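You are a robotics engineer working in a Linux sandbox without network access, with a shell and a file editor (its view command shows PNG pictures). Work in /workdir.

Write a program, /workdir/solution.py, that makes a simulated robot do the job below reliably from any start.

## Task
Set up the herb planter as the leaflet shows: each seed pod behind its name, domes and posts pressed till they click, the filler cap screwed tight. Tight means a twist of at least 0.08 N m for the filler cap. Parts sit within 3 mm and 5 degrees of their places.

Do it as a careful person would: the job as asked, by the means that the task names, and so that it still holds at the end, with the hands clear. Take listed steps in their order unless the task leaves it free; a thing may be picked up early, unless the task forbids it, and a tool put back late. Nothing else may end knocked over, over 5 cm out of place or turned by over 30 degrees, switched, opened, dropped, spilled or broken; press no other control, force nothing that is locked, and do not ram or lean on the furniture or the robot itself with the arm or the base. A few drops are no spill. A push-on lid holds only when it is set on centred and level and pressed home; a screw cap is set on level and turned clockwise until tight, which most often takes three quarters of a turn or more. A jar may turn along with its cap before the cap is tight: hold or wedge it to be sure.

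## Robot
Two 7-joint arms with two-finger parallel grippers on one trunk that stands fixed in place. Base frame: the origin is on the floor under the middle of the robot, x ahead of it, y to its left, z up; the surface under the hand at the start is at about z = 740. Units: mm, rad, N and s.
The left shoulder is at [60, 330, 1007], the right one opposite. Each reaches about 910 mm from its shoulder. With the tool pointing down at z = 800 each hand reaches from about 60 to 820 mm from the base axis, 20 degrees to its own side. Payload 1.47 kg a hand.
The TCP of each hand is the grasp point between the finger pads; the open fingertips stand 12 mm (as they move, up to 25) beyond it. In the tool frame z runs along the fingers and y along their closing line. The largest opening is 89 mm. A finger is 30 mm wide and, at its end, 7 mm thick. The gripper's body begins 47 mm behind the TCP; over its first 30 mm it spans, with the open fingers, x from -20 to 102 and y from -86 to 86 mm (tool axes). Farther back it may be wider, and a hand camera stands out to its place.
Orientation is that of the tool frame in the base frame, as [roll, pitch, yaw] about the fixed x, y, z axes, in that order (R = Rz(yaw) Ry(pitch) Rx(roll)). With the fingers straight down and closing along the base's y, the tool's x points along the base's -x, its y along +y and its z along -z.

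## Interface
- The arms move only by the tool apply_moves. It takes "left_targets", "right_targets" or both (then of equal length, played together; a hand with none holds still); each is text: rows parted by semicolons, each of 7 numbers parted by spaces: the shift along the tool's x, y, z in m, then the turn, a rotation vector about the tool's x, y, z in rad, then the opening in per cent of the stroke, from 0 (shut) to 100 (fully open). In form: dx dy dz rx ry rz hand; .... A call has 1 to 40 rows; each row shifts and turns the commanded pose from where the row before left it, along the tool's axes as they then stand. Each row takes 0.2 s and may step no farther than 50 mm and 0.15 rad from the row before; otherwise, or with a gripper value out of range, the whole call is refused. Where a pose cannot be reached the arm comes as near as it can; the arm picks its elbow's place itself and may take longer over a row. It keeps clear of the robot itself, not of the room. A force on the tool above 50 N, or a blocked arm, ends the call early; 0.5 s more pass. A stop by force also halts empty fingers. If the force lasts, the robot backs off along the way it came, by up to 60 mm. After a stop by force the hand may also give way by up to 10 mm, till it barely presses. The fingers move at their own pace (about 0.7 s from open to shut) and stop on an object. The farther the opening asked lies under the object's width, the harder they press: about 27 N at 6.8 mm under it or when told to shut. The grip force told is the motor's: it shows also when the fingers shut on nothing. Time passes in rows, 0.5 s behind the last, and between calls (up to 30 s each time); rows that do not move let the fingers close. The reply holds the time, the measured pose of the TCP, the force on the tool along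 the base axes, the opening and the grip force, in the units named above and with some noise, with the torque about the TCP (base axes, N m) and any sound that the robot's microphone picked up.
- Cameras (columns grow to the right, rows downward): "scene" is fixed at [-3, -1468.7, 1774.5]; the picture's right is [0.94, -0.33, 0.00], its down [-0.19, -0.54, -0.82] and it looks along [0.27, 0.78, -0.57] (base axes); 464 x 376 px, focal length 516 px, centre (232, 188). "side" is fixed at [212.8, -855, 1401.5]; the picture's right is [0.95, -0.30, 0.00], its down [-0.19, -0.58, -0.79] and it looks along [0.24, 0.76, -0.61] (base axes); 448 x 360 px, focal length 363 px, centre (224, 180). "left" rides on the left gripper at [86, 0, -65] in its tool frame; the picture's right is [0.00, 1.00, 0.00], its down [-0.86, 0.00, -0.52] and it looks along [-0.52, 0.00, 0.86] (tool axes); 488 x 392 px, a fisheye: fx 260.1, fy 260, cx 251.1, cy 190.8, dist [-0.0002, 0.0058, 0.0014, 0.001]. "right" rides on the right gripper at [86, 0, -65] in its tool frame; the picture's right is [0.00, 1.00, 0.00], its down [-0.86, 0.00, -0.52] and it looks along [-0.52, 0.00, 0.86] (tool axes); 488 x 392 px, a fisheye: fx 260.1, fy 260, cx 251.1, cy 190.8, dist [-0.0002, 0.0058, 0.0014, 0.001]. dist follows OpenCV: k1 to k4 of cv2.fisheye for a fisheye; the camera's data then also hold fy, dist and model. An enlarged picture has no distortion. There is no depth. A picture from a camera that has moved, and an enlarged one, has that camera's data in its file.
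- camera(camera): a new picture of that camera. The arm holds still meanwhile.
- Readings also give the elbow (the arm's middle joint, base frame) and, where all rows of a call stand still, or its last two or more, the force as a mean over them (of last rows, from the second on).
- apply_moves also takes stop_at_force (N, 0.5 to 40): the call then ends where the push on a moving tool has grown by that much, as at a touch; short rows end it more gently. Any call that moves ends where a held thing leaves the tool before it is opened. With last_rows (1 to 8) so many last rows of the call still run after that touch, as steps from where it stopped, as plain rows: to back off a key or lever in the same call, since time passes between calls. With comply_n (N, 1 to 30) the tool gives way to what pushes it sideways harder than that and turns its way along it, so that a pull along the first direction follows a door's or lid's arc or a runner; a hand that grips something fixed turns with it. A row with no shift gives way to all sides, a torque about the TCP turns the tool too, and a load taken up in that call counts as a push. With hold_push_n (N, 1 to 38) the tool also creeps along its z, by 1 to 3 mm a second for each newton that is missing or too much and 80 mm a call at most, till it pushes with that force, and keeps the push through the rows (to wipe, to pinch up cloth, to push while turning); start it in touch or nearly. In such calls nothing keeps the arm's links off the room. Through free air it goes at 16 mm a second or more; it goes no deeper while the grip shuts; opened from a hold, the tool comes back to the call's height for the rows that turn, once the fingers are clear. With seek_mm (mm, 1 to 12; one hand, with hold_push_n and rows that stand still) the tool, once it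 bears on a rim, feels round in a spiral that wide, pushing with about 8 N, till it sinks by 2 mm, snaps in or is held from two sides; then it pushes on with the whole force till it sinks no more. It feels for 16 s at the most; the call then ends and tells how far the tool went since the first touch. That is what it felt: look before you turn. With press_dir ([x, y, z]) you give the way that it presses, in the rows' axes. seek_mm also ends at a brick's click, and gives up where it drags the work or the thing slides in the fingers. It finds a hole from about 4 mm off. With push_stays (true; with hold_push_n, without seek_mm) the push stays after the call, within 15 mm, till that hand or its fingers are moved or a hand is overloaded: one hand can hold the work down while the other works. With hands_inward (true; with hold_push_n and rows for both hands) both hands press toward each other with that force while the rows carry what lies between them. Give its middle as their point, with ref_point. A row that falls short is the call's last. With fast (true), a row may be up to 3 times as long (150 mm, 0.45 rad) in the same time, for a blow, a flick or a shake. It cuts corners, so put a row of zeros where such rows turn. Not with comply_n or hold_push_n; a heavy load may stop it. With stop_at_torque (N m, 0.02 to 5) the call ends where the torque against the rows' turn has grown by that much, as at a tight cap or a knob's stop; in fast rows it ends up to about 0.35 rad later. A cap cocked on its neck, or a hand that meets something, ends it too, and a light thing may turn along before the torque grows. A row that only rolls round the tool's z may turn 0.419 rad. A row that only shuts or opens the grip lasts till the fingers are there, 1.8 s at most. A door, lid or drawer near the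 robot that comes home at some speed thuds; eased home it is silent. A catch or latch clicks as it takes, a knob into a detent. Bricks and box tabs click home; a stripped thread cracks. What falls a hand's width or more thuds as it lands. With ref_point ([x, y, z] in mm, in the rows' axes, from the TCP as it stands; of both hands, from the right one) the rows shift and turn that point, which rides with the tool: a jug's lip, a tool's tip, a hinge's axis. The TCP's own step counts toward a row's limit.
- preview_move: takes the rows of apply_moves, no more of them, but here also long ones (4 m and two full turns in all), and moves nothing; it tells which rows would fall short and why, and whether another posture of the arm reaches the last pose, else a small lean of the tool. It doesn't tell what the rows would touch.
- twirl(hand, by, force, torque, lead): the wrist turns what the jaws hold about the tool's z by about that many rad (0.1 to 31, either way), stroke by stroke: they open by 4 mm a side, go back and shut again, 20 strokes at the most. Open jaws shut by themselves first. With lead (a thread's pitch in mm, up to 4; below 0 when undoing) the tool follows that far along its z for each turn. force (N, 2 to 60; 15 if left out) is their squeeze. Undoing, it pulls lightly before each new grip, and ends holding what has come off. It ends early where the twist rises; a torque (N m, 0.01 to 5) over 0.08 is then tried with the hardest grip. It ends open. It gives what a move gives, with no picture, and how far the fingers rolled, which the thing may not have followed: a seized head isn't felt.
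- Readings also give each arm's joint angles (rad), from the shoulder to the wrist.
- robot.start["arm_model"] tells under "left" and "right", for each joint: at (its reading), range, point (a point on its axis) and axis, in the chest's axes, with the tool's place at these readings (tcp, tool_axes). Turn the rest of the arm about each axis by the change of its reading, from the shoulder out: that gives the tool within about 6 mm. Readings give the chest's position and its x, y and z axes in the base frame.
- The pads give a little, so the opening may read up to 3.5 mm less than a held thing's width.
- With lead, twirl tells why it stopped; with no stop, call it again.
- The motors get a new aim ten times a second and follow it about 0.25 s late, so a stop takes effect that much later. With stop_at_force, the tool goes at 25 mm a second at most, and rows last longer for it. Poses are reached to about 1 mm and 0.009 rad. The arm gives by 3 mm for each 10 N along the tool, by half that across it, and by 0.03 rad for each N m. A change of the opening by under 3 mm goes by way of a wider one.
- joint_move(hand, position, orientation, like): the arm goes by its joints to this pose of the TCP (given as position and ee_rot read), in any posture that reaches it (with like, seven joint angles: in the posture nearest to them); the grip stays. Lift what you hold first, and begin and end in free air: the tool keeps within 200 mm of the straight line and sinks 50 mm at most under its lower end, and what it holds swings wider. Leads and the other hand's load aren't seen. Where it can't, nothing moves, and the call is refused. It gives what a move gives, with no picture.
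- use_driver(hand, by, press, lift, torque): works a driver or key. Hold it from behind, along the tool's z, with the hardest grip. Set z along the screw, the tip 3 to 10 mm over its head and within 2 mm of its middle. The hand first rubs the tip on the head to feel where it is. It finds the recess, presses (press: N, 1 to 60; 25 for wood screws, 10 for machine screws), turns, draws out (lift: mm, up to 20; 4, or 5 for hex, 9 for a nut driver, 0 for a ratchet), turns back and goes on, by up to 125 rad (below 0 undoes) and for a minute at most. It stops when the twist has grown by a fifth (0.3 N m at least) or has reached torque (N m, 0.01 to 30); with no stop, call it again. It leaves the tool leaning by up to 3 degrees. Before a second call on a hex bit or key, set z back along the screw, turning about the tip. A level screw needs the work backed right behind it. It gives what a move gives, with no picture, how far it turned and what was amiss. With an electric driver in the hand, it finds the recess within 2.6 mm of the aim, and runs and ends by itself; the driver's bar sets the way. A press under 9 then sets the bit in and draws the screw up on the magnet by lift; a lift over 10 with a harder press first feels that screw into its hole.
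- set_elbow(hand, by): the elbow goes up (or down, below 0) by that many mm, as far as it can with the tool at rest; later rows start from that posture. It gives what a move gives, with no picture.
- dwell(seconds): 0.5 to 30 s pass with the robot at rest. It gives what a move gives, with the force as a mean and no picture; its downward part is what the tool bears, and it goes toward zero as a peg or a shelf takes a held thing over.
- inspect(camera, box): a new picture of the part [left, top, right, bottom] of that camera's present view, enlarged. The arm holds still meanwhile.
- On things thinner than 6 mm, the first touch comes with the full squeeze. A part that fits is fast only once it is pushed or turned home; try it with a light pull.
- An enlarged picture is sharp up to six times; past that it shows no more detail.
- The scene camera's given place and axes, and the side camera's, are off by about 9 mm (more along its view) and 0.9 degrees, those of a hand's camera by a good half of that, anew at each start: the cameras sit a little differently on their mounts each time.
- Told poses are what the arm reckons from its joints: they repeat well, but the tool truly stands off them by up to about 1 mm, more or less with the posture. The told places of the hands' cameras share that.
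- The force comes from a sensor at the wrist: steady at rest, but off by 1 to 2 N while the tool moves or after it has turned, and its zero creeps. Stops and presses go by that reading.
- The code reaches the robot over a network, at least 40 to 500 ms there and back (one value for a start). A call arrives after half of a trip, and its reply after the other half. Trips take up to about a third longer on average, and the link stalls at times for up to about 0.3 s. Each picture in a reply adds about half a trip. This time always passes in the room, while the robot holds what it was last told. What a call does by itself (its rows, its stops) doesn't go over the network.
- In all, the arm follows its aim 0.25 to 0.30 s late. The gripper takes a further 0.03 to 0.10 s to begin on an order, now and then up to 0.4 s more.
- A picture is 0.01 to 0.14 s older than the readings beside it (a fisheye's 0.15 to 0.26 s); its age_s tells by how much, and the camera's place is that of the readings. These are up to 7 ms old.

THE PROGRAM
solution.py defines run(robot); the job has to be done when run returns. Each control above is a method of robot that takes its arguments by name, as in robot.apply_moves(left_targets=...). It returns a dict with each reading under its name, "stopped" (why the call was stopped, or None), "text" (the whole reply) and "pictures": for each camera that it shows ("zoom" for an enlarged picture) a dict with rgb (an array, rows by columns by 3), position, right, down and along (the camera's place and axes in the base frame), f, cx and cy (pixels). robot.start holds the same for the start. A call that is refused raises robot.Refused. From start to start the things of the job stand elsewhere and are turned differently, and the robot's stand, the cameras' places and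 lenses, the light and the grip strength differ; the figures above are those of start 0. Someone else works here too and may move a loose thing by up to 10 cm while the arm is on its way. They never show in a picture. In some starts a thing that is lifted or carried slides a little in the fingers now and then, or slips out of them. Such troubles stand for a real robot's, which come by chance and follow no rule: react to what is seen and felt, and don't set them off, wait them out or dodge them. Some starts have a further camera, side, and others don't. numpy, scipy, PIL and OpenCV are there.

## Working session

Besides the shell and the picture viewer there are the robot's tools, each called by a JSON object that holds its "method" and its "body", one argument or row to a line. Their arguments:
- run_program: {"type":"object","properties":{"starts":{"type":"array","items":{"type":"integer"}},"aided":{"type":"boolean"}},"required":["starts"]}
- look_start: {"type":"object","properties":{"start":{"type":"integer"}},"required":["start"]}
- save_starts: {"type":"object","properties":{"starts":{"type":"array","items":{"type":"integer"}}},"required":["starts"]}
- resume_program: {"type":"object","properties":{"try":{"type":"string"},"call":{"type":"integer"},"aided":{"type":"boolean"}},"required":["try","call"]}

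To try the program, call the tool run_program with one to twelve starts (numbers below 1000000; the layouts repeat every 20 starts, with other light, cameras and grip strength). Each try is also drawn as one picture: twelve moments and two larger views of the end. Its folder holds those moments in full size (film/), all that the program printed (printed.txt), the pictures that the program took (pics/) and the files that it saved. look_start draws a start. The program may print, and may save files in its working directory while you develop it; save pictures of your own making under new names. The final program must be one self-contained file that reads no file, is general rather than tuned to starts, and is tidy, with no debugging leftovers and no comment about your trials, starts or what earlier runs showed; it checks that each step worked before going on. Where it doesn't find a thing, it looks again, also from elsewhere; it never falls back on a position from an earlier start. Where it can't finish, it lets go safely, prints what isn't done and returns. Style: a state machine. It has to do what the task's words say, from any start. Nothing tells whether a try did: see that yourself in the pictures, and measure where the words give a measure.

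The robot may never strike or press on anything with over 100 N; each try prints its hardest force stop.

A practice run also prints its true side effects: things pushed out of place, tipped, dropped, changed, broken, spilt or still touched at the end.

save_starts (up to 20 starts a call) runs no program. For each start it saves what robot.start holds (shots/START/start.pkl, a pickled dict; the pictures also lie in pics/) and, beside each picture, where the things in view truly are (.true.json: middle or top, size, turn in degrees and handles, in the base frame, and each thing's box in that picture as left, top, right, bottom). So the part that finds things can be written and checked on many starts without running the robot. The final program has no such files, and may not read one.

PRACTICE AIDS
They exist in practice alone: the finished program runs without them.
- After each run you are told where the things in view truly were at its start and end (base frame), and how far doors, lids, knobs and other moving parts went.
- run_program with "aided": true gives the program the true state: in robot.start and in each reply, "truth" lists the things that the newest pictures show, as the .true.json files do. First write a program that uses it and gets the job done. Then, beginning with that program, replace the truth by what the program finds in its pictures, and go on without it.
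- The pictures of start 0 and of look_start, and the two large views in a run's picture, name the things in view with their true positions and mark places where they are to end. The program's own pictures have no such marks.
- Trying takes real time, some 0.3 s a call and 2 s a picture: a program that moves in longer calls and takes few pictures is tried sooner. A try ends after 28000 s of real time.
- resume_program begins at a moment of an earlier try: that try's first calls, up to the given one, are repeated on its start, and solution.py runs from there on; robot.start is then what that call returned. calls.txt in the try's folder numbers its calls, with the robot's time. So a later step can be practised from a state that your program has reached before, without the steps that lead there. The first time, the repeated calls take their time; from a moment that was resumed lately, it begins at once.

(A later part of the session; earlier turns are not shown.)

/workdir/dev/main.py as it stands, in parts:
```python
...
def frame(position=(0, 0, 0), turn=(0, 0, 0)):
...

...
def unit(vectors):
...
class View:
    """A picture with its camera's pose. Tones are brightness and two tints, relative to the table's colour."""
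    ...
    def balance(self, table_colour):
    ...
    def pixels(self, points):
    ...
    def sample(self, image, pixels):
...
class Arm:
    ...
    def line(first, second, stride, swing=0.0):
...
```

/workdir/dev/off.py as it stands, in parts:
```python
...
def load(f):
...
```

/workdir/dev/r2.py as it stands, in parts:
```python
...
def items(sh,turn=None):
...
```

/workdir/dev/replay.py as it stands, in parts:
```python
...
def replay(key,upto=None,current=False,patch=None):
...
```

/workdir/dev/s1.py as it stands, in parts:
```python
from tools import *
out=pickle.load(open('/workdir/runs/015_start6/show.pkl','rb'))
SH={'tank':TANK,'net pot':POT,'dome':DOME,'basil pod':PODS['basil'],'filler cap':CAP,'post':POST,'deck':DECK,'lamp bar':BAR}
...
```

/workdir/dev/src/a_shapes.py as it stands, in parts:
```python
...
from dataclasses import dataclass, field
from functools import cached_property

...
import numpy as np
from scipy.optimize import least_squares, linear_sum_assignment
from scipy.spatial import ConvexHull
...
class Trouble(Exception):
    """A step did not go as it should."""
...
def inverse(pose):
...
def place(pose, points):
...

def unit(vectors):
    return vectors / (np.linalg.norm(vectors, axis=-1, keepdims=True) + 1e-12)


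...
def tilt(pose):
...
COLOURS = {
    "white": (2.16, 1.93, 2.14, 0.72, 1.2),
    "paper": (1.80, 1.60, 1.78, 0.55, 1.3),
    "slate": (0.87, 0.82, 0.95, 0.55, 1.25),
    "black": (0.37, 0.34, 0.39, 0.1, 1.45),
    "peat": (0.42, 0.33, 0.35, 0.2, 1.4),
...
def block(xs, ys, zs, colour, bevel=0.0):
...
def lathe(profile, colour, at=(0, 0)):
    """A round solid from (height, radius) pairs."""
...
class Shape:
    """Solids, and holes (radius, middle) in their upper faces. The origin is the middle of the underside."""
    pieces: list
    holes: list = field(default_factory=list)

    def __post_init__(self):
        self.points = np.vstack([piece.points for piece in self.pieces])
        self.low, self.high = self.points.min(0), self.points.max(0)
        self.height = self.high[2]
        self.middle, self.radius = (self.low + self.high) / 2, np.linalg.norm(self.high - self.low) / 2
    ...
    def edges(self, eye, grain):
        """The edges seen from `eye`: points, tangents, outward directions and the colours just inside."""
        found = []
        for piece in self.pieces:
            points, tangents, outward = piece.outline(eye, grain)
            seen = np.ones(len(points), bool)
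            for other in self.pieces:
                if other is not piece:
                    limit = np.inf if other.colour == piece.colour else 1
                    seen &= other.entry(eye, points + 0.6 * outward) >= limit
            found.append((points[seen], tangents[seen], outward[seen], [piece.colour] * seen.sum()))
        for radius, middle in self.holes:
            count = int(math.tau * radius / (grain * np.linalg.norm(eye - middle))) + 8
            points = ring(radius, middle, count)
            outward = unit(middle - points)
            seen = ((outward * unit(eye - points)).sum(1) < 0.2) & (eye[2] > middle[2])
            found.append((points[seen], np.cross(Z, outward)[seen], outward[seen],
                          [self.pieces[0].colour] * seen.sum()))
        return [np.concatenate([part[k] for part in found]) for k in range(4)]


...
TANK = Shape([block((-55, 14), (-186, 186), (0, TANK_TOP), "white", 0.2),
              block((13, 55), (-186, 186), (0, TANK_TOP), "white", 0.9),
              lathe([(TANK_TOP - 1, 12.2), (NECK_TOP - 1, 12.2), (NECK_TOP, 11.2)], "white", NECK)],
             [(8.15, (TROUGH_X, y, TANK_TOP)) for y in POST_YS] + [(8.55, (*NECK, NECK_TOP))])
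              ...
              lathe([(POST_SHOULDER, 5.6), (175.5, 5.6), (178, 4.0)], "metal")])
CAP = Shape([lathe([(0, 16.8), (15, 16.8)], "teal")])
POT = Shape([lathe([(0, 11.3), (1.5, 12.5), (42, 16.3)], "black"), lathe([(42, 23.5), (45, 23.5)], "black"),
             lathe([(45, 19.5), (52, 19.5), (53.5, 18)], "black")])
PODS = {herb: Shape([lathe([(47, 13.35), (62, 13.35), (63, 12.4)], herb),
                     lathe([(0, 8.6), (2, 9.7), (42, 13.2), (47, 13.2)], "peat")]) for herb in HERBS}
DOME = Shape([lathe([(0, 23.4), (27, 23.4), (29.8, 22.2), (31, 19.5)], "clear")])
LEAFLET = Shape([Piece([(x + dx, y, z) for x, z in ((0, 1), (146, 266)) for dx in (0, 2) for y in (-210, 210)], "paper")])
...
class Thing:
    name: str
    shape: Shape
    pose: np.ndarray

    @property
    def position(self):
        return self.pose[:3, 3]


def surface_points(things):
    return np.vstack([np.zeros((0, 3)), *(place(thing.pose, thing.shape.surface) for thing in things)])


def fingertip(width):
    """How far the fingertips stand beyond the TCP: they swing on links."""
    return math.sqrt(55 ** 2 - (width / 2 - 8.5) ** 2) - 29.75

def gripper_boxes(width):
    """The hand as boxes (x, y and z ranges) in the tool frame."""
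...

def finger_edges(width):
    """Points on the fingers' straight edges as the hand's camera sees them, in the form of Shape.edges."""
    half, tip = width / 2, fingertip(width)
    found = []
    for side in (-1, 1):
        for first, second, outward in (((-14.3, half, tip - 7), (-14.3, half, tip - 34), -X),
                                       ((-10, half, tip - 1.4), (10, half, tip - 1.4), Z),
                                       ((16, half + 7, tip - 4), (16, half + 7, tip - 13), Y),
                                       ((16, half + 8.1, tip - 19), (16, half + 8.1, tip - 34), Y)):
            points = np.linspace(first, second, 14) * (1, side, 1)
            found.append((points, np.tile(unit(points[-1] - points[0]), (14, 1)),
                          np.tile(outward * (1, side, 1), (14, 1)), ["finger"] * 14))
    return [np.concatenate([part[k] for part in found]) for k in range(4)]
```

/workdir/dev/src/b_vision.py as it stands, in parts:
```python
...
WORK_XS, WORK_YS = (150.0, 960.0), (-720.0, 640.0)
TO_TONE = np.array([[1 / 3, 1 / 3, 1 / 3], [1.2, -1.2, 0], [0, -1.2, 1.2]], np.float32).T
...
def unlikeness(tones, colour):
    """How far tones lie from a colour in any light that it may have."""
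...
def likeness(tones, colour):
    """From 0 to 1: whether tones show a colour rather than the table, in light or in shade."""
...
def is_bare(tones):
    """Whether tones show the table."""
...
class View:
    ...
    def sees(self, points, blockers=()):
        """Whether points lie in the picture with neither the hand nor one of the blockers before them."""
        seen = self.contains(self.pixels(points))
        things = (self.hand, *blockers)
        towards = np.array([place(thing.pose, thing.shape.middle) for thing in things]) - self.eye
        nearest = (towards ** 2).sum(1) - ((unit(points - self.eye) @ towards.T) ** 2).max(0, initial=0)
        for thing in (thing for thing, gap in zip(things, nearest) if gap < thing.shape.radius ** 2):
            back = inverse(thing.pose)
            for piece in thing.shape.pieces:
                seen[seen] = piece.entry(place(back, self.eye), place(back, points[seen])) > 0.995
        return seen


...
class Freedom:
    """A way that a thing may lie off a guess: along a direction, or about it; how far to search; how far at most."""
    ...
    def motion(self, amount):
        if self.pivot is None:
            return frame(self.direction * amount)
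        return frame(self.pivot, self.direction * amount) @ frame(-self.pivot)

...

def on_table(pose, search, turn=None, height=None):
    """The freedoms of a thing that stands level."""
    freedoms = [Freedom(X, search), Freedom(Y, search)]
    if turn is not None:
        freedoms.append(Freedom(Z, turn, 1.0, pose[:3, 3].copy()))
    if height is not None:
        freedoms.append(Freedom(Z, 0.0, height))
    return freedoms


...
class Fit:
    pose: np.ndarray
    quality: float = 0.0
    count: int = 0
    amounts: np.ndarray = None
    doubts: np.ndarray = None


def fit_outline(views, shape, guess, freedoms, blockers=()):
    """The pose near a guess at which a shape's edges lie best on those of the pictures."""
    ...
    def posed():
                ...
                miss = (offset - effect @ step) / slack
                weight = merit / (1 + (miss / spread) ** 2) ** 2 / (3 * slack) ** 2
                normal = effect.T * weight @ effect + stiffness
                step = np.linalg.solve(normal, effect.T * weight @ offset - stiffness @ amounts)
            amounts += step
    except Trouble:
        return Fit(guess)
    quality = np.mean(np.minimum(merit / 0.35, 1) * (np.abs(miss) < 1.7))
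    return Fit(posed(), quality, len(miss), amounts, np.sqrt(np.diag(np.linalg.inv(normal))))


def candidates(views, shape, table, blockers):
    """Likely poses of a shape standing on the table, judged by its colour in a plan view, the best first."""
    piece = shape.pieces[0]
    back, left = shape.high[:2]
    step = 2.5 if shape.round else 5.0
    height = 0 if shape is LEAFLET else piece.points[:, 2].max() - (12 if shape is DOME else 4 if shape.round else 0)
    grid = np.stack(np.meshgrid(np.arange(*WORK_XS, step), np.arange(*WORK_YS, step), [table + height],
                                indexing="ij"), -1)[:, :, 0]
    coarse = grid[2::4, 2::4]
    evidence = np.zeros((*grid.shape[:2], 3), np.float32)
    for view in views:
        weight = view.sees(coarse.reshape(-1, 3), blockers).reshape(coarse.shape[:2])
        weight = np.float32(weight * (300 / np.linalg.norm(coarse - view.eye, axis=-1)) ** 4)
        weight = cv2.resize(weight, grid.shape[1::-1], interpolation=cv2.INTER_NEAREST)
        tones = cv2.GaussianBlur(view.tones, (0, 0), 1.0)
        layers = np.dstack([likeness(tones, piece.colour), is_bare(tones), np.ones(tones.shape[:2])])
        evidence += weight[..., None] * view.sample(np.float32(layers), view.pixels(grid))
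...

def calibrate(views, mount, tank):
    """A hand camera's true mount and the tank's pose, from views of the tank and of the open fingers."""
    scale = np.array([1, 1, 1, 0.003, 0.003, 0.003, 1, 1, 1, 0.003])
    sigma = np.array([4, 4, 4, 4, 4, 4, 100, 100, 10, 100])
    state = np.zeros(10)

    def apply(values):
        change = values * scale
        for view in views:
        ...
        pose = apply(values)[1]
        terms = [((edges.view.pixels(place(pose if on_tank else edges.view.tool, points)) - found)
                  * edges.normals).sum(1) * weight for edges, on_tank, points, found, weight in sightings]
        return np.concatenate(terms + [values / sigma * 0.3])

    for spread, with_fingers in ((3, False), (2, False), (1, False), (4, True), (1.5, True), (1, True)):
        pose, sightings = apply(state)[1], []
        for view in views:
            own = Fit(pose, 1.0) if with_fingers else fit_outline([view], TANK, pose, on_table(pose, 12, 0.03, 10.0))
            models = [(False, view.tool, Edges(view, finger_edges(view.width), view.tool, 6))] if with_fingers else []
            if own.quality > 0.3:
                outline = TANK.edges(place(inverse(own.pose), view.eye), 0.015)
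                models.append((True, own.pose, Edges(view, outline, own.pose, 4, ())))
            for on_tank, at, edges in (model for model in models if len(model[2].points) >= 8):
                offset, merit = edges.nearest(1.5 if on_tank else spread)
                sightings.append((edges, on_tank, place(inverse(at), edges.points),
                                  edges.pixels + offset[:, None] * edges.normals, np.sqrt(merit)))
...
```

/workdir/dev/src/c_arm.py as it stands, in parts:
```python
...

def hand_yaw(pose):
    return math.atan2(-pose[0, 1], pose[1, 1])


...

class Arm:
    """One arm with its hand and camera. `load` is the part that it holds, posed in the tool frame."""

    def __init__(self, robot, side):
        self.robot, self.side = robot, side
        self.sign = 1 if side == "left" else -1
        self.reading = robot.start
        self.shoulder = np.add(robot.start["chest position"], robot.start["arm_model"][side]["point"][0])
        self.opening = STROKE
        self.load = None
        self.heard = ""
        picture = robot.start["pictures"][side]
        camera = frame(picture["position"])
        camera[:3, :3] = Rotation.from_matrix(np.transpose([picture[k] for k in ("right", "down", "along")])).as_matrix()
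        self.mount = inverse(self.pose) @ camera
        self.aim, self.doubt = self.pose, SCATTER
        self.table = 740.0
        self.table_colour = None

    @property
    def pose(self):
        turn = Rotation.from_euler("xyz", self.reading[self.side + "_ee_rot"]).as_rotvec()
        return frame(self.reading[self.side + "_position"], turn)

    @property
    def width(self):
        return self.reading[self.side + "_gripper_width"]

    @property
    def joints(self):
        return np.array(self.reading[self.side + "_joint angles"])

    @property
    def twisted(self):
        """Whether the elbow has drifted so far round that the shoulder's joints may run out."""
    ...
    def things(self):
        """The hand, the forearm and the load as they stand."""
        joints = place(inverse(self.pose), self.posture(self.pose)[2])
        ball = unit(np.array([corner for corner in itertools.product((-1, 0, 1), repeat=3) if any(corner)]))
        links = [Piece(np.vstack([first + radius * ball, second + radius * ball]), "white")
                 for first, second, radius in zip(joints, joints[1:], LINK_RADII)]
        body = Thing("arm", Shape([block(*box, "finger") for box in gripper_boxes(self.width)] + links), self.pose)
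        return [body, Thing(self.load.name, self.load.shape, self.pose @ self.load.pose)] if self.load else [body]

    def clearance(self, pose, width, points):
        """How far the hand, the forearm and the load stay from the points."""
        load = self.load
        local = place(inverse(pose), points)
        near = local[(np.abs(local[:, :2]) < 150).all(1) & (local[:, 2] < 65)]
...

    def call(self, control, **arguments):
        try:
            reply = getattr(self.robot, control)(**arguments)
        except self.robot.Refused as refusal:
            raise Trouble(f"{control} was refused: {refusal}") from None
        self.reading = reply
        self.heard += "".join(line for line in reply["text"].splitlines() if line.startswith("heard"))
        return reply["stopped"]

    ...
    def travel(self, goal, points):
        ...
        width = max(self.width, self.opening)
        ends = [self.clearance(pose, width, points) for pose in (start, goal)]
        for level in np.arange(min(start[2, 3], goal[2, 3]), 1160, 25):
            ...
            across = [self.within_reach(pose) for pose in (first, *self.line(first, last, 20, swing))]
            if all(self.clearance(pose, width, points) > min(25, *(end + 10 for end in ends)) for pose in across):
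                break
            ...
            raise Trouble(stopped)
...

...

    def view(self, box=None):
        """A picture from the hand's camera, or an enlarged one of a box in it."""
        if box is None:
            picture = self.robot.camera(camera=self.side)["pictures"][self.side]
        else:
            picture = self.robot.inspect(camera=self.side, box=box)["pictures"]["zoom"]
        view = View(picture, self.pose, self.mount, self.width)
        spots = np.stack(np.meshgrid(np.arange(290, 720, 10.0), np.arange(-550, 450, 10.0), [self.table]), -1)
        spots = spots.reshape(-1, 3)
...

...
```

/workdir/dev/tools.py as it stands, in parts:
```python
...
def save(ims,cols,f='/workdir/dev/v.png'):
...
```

```bash
cd /workdir/dev; python - <<'EOF'
import json,glob
seen={}
for f in glob.glob('/workdir/shots/*/pics/*scene*.true.json'):
    d=json.load(open(f)); 
    for t in (d if isinstance(d,list) else d.get('things',d)):
        seen.setdefault(t['name'],set()).add(tuple(t.get('size',())))
for k,v in seen.items(): print(k,sorted(v)[:4],len(v))
EOF
cat > s3.py <<'EOF'
from replay import *
import s1,io,contextlib
with contextlib.redirect_stdout(io.StringIO()): m,R,P,fits,views=replay('015_start6',60)
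ims=[]
for i in (5,8):
    n,lens,pose,Pp=s1.out[i]; sh=s1.SH[n]
    v=View(lens,pose@frame((0,0,-300)),frame((0,0,300)),88); v.balance(P.arms[0].table_colour)
    # orthographic-like resample of the plane through the axis
    d=unit((v.eye-Pp[:3,3])*[1,1,0]); s=np.cross(Z,d); 
    u,w=np.meshgrid(np.arange(-30,30,1/15),np.arange(58,-4,-1/15))
    pts=Pp[:3,3]+u[...,None]*s+w[...,None]*Pp[:3,2]
    im=v.sample(v.rgb,v.pixels(pts)); im=np.uint8(np.clip(255*(np.maximum(im,0)/255)**.6,0,255)).copy()
    for a in range(-30,31,5): cv2.line(im,(int((a+30)*15),0),(int((a+30)*15),im.shape[0]),(255,255,0),1); cv2.putText(im,str(a),(int((a+30)*15)+2,12),0,.4,(255,0,0))
    for a in range(0,58,5): cv2.line(im,(0,int((58-a)*15)),(im.shape[1],int((58-a)*15)),(255,255,0),1); cv2.putText(im,str(a),(2,int((58-a)*15)-2),0,.4,(255,0,0))
    print(n,v.eye-Pp[:3,3]); ims.append(im)
save(ims,2)
EOF
python s3.py
```

```text
planter tank [(372.0, 110.0, 70.0)] 1
planting deck [(308.0, 58.0, 16.0)] 1
net pot [(47.0, 45.0, 54.0)] 1
basil seed pod [(27.0, 27.0, 63.0)] 1
sage seed pod [(27.0, 27.0, 63.0)] 1
thyme seed pod [(27.0, 27.0, 63.0)] 1
mint seed pod [(27.0, 27.0, 63.0)] 1
chives seed pod [(27.0, 27.0, 63.0)] 1
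lamp bar [(372.0, 48.0, 20.0)] 1
grow dome [(47.0, 47.0, 31.0)] 1
net pot [  2.59 238.8   38.72]
dome [   0.67 -239.01   27.72]
```

View /workdir/dev/v.png

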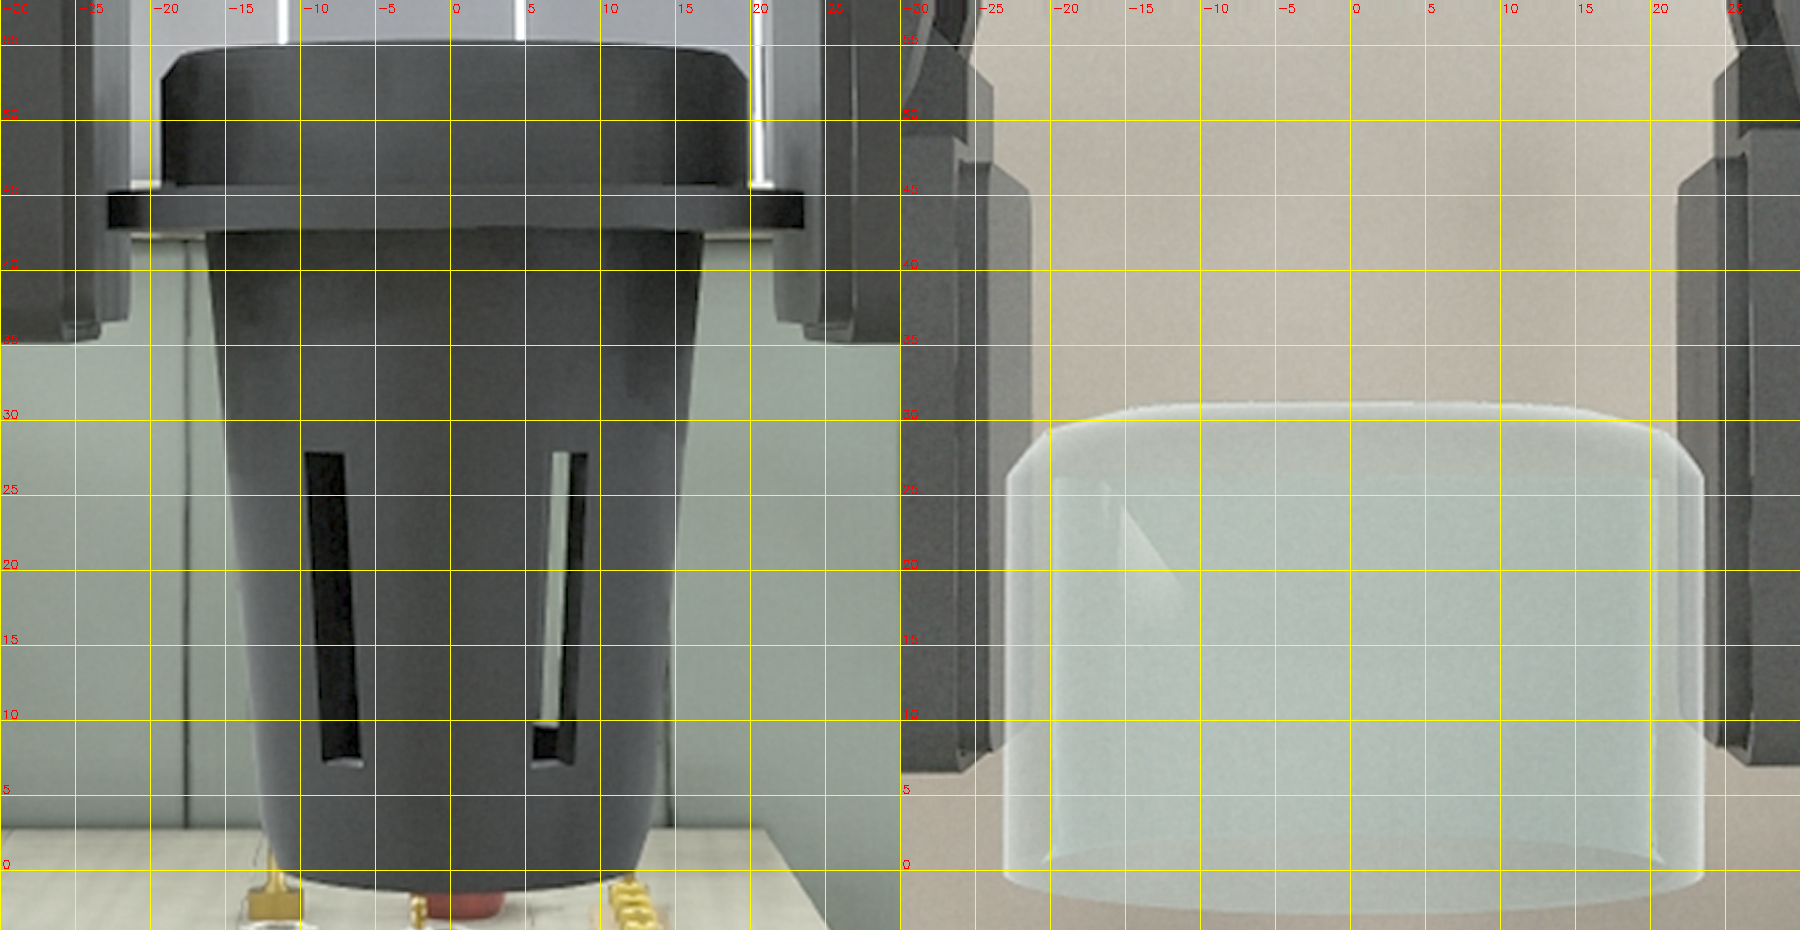

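```bash
cd /workdir/dev; cp -r src src_old2; python - <<'EOF'
import re
def sub(f,a,b,n=1):
    s=open(f).read(); assert s.count(a)>=1,(f,a); open(f,'w').write(s.replace(a,b,n))
A='src/a_shapes.py'
sub(A,'''"""Solids, and holes (radius, middle) in their upper faces. The origin is the middle of the underside."""''',
 '''"""Solids, and holes (radius, middle) in their level faces. The origin is the middle of the underside."""''')
sub(A,'''            seen = ((outward * unit(eye - points)).sum(1) < 0.2) & (eye[2] > middle[2])''',
 '''            seen = ((outward * unit(eye - points)).sum(1) < 0.2) & ((eye[2] > middle[2]) == (middle[2] > 0))''')
sub(A,'''CAP = Shape([lathe([(0, 16.8), (15, 16.8)], "teal")])
POT = Shape([lathe([(0, 11.3), (1.5, 12.5), (42, 16.3)], "black"), lathe([(42, 23.5), (45, 23.5)], "black"),
             lathe([(45, 19.5), (52, 19.5), (53.5, 18)], "black")])''',
'''CAP = Shape([lathe([(0, 16.8), (15, 16.8)], "teal")], [(13.0, (0, 0, 0))])
POT = Shape([lathe([(0, 11.8), (4, 12.9), (42.4, 16.5)], "black"), lathe([(42.4, 23.3), (45.2, 23.3)], "black"),
             lathe([(45.2, 19.5), (52.3, 19.5), (54, 18)], "black")], [(13.8, (0, 0, 54))])''')
sub(A,'[(0, 23.4), (27, 23.4), (29.8, 22.2), (31, 19.5)]','[(0, 23.3), (26.3, 23.3), (29.2, 21), (31, 15)]')
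sub(A,'''def unit(vectors):''','''def turned(pose, turn, pivot):
    return frame(pivot, turn) @ frame(-pivot) @ pose


def unit(vectors):''')
sub(A,'''    name: str
    shape: Shape
    pose: np.ndarray

    @property
    def position(self):
        return self.pose[:3, 3]
''','''    name: str
    shape: Shape
    pose: np.ndarray

    @property
    def position(self):
        return self.pose[:3, 3]

    @property
    def middle(self):
        return place(self.pose, self.shape.middle)

    @property
    def corners(self):
        return place(self.pose, self.shape.points)
''')
sub(A,'''def finger_edges(width):''','''@cache
def gripper_shape(width):
    return Shape([block(*box, "finger") for box in gripper_boxes(width)])


def finger_edges(width):''')
sub(A,'from functools import cached_property','from functools import cache, cached_property')

B='src/b_vision.py'
sub(B,'''        towards = np.array([place(thing.pose, thing.shape.middle) for thing in things]) - self.eye''','''        towards = np.array([thing.middle for thing in things]) - self.eye''')
sub(B,'''        return frame(self.pivot, self.direction * amount) @ frame(-self.pivot)''','''        return turned(np.eye(4), self.direction * amount, self.pivot)''')
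sub(B,'''def on_table(pose, search, turn=None, height=None):
    """The freedoms of a thing that stands level."""
    freedoms = [Freedom(X, search), Freedom(Y, search)]
    if turn is not None:
        freedoms.append(Freedom(Z, turn, 1.0, pose[:3, 3].copy()))
    if height is not None:
        freedoms.append(Freedom(Z, 0.0, height))
    return freedoms
''','''def resting(shape, pose, search, height=None):
    """The freedoms of a thing that may have slid and turned on what it rests on."""
    freedoms = [Freedom(X, search), Freedom(Y, search)]
    if not shape.round or 0.1 < tilt(pose) < 3.0:
        freedoms.append(Freedom(Z, 0.7 * search / shape.radius, 1.0, place(pose, shape.middle)))
    if height is not None:
        freedoms.append(Freedom(Z, 0.0, height))
    return freedoms


def tumbling(shape, pose, search):
    """The freedoms of a thing that may lie any way."""
    turns = [Freedom(axis, search / shape.radius, 1.0, place(pose, shape.middle)) for axis in pose[:3, :3].T]
    return [Freedom(axis, search) for axis in (X, Y, Z)] + (turns[:2] if shape.round else turns)
''')
sub(B,'''    amounts: np.ndarray = None
    doubts: np.ndarray = None
''','''
    @property
    def support(self):
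        """How many more edge points the pictures bear out than not."""
        return self.count * (2 * self.quality - 1)
''')
sub(B,'''    return Fit(posed(), quality, len(miss), amounts, np.sqrt(np.diag(np.linalg.inv(normal))))''','''    return Fit(posed(), quality, len(miss))''')
sub(B,'fit_outline([view], TANK, pose, on_table(pose, 12, 0.03, 10.0))','fit_outline([view], TANK, pose, resting(TANK, pose, 12, 10.0))')
sub(B,'''def candidates(views, shape, table, blockers):''','''def plan_grid(step, heights):
    return np.stack(np.meshgrid(np.arange(*WORK_XS, step), np.arange(*WORK_YS, step), heights, indexing="ij"), -1)


def candidates(views, shape, table, blockers):''')
sub(B,'''    grid = np.stack(np.meshgrid(np.arange(*WORK_XS, step), np.arange(*WORK_YS, step), [table + height],
                                indexing="ij"), -1)[:, :, 0]
''','''    grid = plan_grid(step, [table + height])[:, :, 0]
''')
sub(B,'''def calibrate(views, mount, tank):''','''def bareness(views, points, things):
    """For each point of a grid, the share of the pictures that show the table there, of those that can see it."""
    seen = np.array([view.sees(points.reshape(-1, 3), things).reshape(points.shape[:-1]) for view in views])
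    bare = np.array([view.sample(np.float32(is_bare(view.tones)), view.pixels(points)) for view in views])
    return np.float32((seen * bare).sum(0) / (seen.sum(0) + 0.1))


def presence(views, points, colour, things):
    """For each point of a grid, how well the pictures agree on something of a colour there that is not yet known."""
    tone = np.float32([COLOURS[colour][:3]]) @ TO_TONE
    alike = [thing for thing in things if any(unlikeness(tone, piece.colour) < 0.13 for piece in thing.shape.pieces)]
    shown = np.array([view.sample(np.float32(likeness(cv2.GaussianBlur(view.tones, (0, 0), 0.8), colour)),
                                  view.pixels(points)) for view in views])
    likely = shown.sum(0) > 0.8
    spots, total, weight = points[likely], 0.2, 0.7
    for view, values in zip(views, shown):
        telling = view.sees(spots, things) & view.sees(view.eye + 2 * (spots - view.eye), alike)
        total, weight = total + telling * values[likely], weight + telling
    result = np.zeros(likely.shape, np.float32)
    result[likely] = total / weight
    return result


def rough_pose(views, shape, spot, table, things):
    """The pose near a spot in which a shape lies most fully within what the pictures show of its colours."""
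    random = np.random.default_rng(0)
    reach = 1.3 * shape.radius + 22
    step = min(5.0, reach / 20)
    low = np.maximum(spot - reach, (-np.inf, -np.inf, table - step))
    grid = np.stack(np.meshgrid(*(np.arange(a, b, step) for a, b in zip(low, spot + reach)), indexing="ij"), -1)
    maps = {colour: presence(views, grid, colour, things) for colour in {piece.colour for piece in shape.pieces}}
    probes = []
    for piece in shape.pieces:
        first, second = random.choice(piece.points, (2, 120 // len(shape.pieces)))
        volume = maps[piece.colour] + 0.5 * np.max(list(maps.values()), 0)
        volume[:, :, 0] = -1
        probes.append((volume, first + random.beta(0.4, 0.4, (len(first), 1)) * (second - first) - shape.middle))
    middles = spot + random.normal(0, 0.5 * shape.radius, (3000, 3))
    turns = Rotation.from_quat(random.normal(size=(3000, 4)))
    for spread in np.geomspace(0.3 * shape.radius, 0.4, 30):
        scores = sum(map_coordinates(volume, ((turns.as_matrix() @ points.T).transpose(1, 0, 2)
                                              + (middles - low).T[..., None]) / step, order=1).mean(1)
                     for volume, points in probes)
        best = np.argsort(-scores)[:150]
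        pose = frame(middles[best[0]], turns[best[0]].as_rotvec()) @ frame(-shape.middle)
        best, scatter = np.tile(best, 10), spread * random.random((1500, 1))
        middles = middles[best] + scatter * random.normal(size=(1500, 3))
        turns = Rotation.from_rotvec(2 * scatter / shape.radius * random.normal(size=(1500, 3))) * turns[best]
    return pose


def calibrate(views, mount, tank):''')
sub(A,'from scipy.optimize import','from scipy.ndimage import gaussian_filter, map_coordinates\nfrom scipy.optimize import')

C='src/c_arm.py'
sub(C,'''def hand_yaw(pose):
    return math.atan2(-pose[0, 1], pose[1, 1])''','''def hand_yaw(pose):
    """The hand's turn about the vertical, however it leans."""
    return math.atan2(-pose[1, 0] - pose[0, 1], pose[1, 1] - pose[0, 0])''')
sub(C,'''        picture = robot.start["pictures"][side]
        camera = frame(picture["position"])
        camera[:3, :3] = Rotation.from_matrix(np.transpose([picture[k] for k in ("right", "down", "along")])).as_matrix()
        self.mount = inverse(self.pose) @ camera
''','''        self.lens = robot.start["pictures"][side]
        self.mount = self.told_mount = inverse(self.pose) @ camera_pose(self.lens)
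''')
sub(C,'''class Arm:''','''def camera_pose(picture):
    axes = np.transpose([picture[name] for name in ("right", "down", "along")])
    return frame(picture["position"], Rotation.from_matrix(axes).as_rotvec())


class Arm:''')
sub(C,'''        body = Thing("arm", Shape([block(*box, "finger") for box in gripper_boxes(self.width)] + links), self.pose)
        return [body, Thing(self.load.name, self.load.shape, self.pose @ self.load.pose)] if self.load else [body]

    def clearance(self, pose, width, points):
        """How far the hand, the forearm and the load stay from the points."""
        load = self.load
''','''        body = Thing("arm", Shape(gripper_shape(round(self.width)).pieces + links), self.pose)
        return [body, self.held] if self.load else [body]

    def clearance(self, pose, width, points, load=None):
        """How far the hand, the forearm and a load stay from the points."""
''')
sub(C,'''    @property
    def force(self):
        return np.array(self.reading[self.side + "_ft_force"])

    @property
    def torque(self):
        return np.array(self.reading[self.side + "_wrist_torque"])
''','''    @property
    def held(self):
        """The load, posed in the base frame."""
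        return Thing(self.load.name, self.load.shape, self.pose @ self.load.pose)
''')
sub(C,'''        ends = [self.clearance(pose, width, points) for pose in (start, goal)]''','''        needed = min(25, *(self.clearance(pose, width, points, self.load) + 10 for pose in (start, goal)))''')
sub(C,'''            if all(self.clearance(pose, width, points) > min(25, *(end + 10 for end in ends)) for pose in across):''','''            if all(self.clearance(pose, width, points, self.load) > needed for pose in across):''')
sub(C,'''    def call(self, control, **arguments):
        try:
            reply = getattr(self.robot, control)(**arguments)
        except self.robot.Refused as refusal:
            raise Trouble(f"{control} was refused: {refusal}") from None
        self.reading = reply
''','''    def ask(self, control, **arguments):
        try:
            return getattr(self.robot, control)(**arguments)
        except self.robot.Refused as refusal:
            raise Trouble(f"{control} was refused: {refusal}") from None

    def call(self, control, **arguments):
        """Runs a control that moves the arm; returns why it was stopped, if it was."""
        self.reading = reply = self.ask(control, **arguments)
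''')
sub(C,'''    def view(self, box=None):
        """A picture from the hand's camera, or an enlarged one of a box in it."""
        if box is None:
            picture = self.robot.camera(camera=self.side)["pictures"][self.side]
        else:
            picture = self.robot.inspect(camera=self.side, box=box)["pictures"]["zoom"]
        view = View(picture, self.pose, self.mount, self.width)
''','''    def view(self, points=None):
        """A picture from the hand's camera; with points, an enlarged one of them."""
        whole = View(self.lens, self.pose, self.mount, self.width)
        pixels = None if points is None else np.clip(whole.pixels(points), 0, whole.size)
        if pixels is None or np.ptp(pixels, axis=0).max() > 300:
            view = View(self.ask("camera", camera=self.side)["pictures"][self.side], self.pose, self.mount, self.width)
        else:
            half = max(0.55 * np.ptp(pixels, axis=0).max() + 8, 42)
            centre = np.clip((pixels.min(0) + pixels.max(0)) / 2, half, whole.size - half)
            box = [int(value) for value in (*centre - half, *centre + half)]
            picture = self.ask("inspect", camera=self.side, box=box)["pictures"]["zoom"]
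            mount = self.mount @ inverse(self.pose @ self.told_mount) @ camera_pose(picture)
            view = View(picture, self.pose, mount, self.width)
''')
EOF
python - <<'EOF'
import sys; sys.path.insert(0,'/workdir/dev')
import pickle,numpy as np
log=pickle.load(open('/workdir/runs/015_start6/log.pkl','rb'))
for k,(n,a,r) in enumerate(log):
    if n=='inspect':
        z=r['pictures']['zoom']; print(k,a,{q:(np.round(w,4).tolist() if q!='rgb' and not isinstance(w,str) else '') for q,w in z.items()}); 
        p=log[k-1][2]['pictures'] if log[k-1][0]=='camera' else None
        if p: print({q:(np.round(w,4).tolist() if q!='rgb' and not isinstance(w,str) else '') for q,w in p[a['camera']].items()})
        if k>45: break
EOF
```

```text
32 {'camera': 'left', 'box': [194, 133, 307, 246]} {'position': [401.9, 141.7, 1022.4], 'right': [1.0, -0.005, -0.0018], 'down': [-0.0048, -0.9967, 0.0811], 'along': [-0.0022, -0.0811, -0.9967], 'f': 1087.4, 'cx': 246.5, 'cy': 249.7, 'age_s': 0.204, 'rgb': ''}
{'position': [401.9, 141.7, 1022.4], 'right': [1.0, -0.0048, -0.0017], 'down': [-0.0047, -0.9967, 0.081], 'along': [-0.0021, -0.081, -0.9967], 'f': 260.1, 'cx': 251.1, 'cy': 190.8, 'fy': 260.0, 'dist': [-0.0002, 0.0058, 0.0014, 0.001], 'model': '', 'age_s': 0.21, 'rgb': ''}
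35 {'camera': 'left', 'box': [194, 134, 307, 247]} {'position': [402.4, 265.9, 974.9], 'right': [1.0, -0.0059, 0.0003], 'down': [-0.0048, -0.7744, 0.6327], 'along': [-0.0035, -0.6327, -0.7744], 'f': 1086.3, 'cx': 246.5, 'cy': 245.1, 'age_s': 0.223, 'rgb': ''}
{'position': [402.4, 266.0, 974.8], 'right': [1.0, -0.0059, 0.0], 'down': [-0.0046, -0.7742, 0.6329], 'along': [-0.0037, -0.6329, -0.7742], 'f': 260.1, 'cx': 251.1, 'cy': 190.8, 'fy': 260.0, 'dist': [-0.0002, 0.0058, 0.0014, 0.001], 'model': '', 'age_s': 0.219, 'rgb': ''}
38 {'camera': 'left', 'box': [194, 134, 307, 246]} {'position': [535.6, 122.7, 974.7], 'right': [0.0008, -1.0, -0.0017], 'down': [-0.7688, -0.0016, 0.6396], 'along': [-0.6396, 0.0008, -0.7688], 'f': 1087.4, 'cx': 246.5, 'cy': 247.6, 'age_s': 0.214, 'rgb': ''}
{'position': [535.6, 122.6, 974.8], 'right': [0.0005, -1.0, -0.0017], 'down': [-0.7689, -0.0014, 0.6395], 'along': [-0.6395, 0.001, -0.7688], 'f': 260.1, 'cx': 251.1, 'cy': 190.8, 'fy': 260.0, 'dist': [-0.0002, 0.0058, 0.0014, 0.001], 'model': '', 'age_s': 0.23, 'rgb': ''}
43 {'camera': 'left', 'box': [195, 133, 308, 246]} {'position': [293.7, 62.4, 985.9], 'right': [-0.5657, 0.8246, 0.0027], 'down': [0.6793, 0.4642, 0.5683], 'along': [0.4674, 0.3234, -0.8227], 'f': 1087.4, 'cx': 242.1, 'cy': 249.7, 'age_s': 0.22, 'rgb': ''}
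{'position': [293.7, 62.3, 985.8], 'right': [-0.5656, 0.8247, 0.0028], 'down': [0.6794, 0.4641, 0.5683], 'along': [0.4674, 0.3234, -0.8228], 'f': 260.1, 'cx': 251.1, 'cy': 190.8, 'fy': 260.0, 'dist': [-0.0002, 0.0058, 0.0014, 0.001], 'model': '', 'age_s': 0.216, 'rgb': ''}
51 {'camera': 'right', 'box': [168, 160, 340, 333]} {'position': [373.8, 331.1, 930.0], 'right': [1.0, -0.0018, -0.0049], 'down': [0.001, -0.8575, 0.5146], 'along': [-0.0051, -0.5146, -0.8575], 'f': 635.5, 'cx': 234.8, 'cy': 80.8, 'age_s': 0.237, 'rgb': ''}
```

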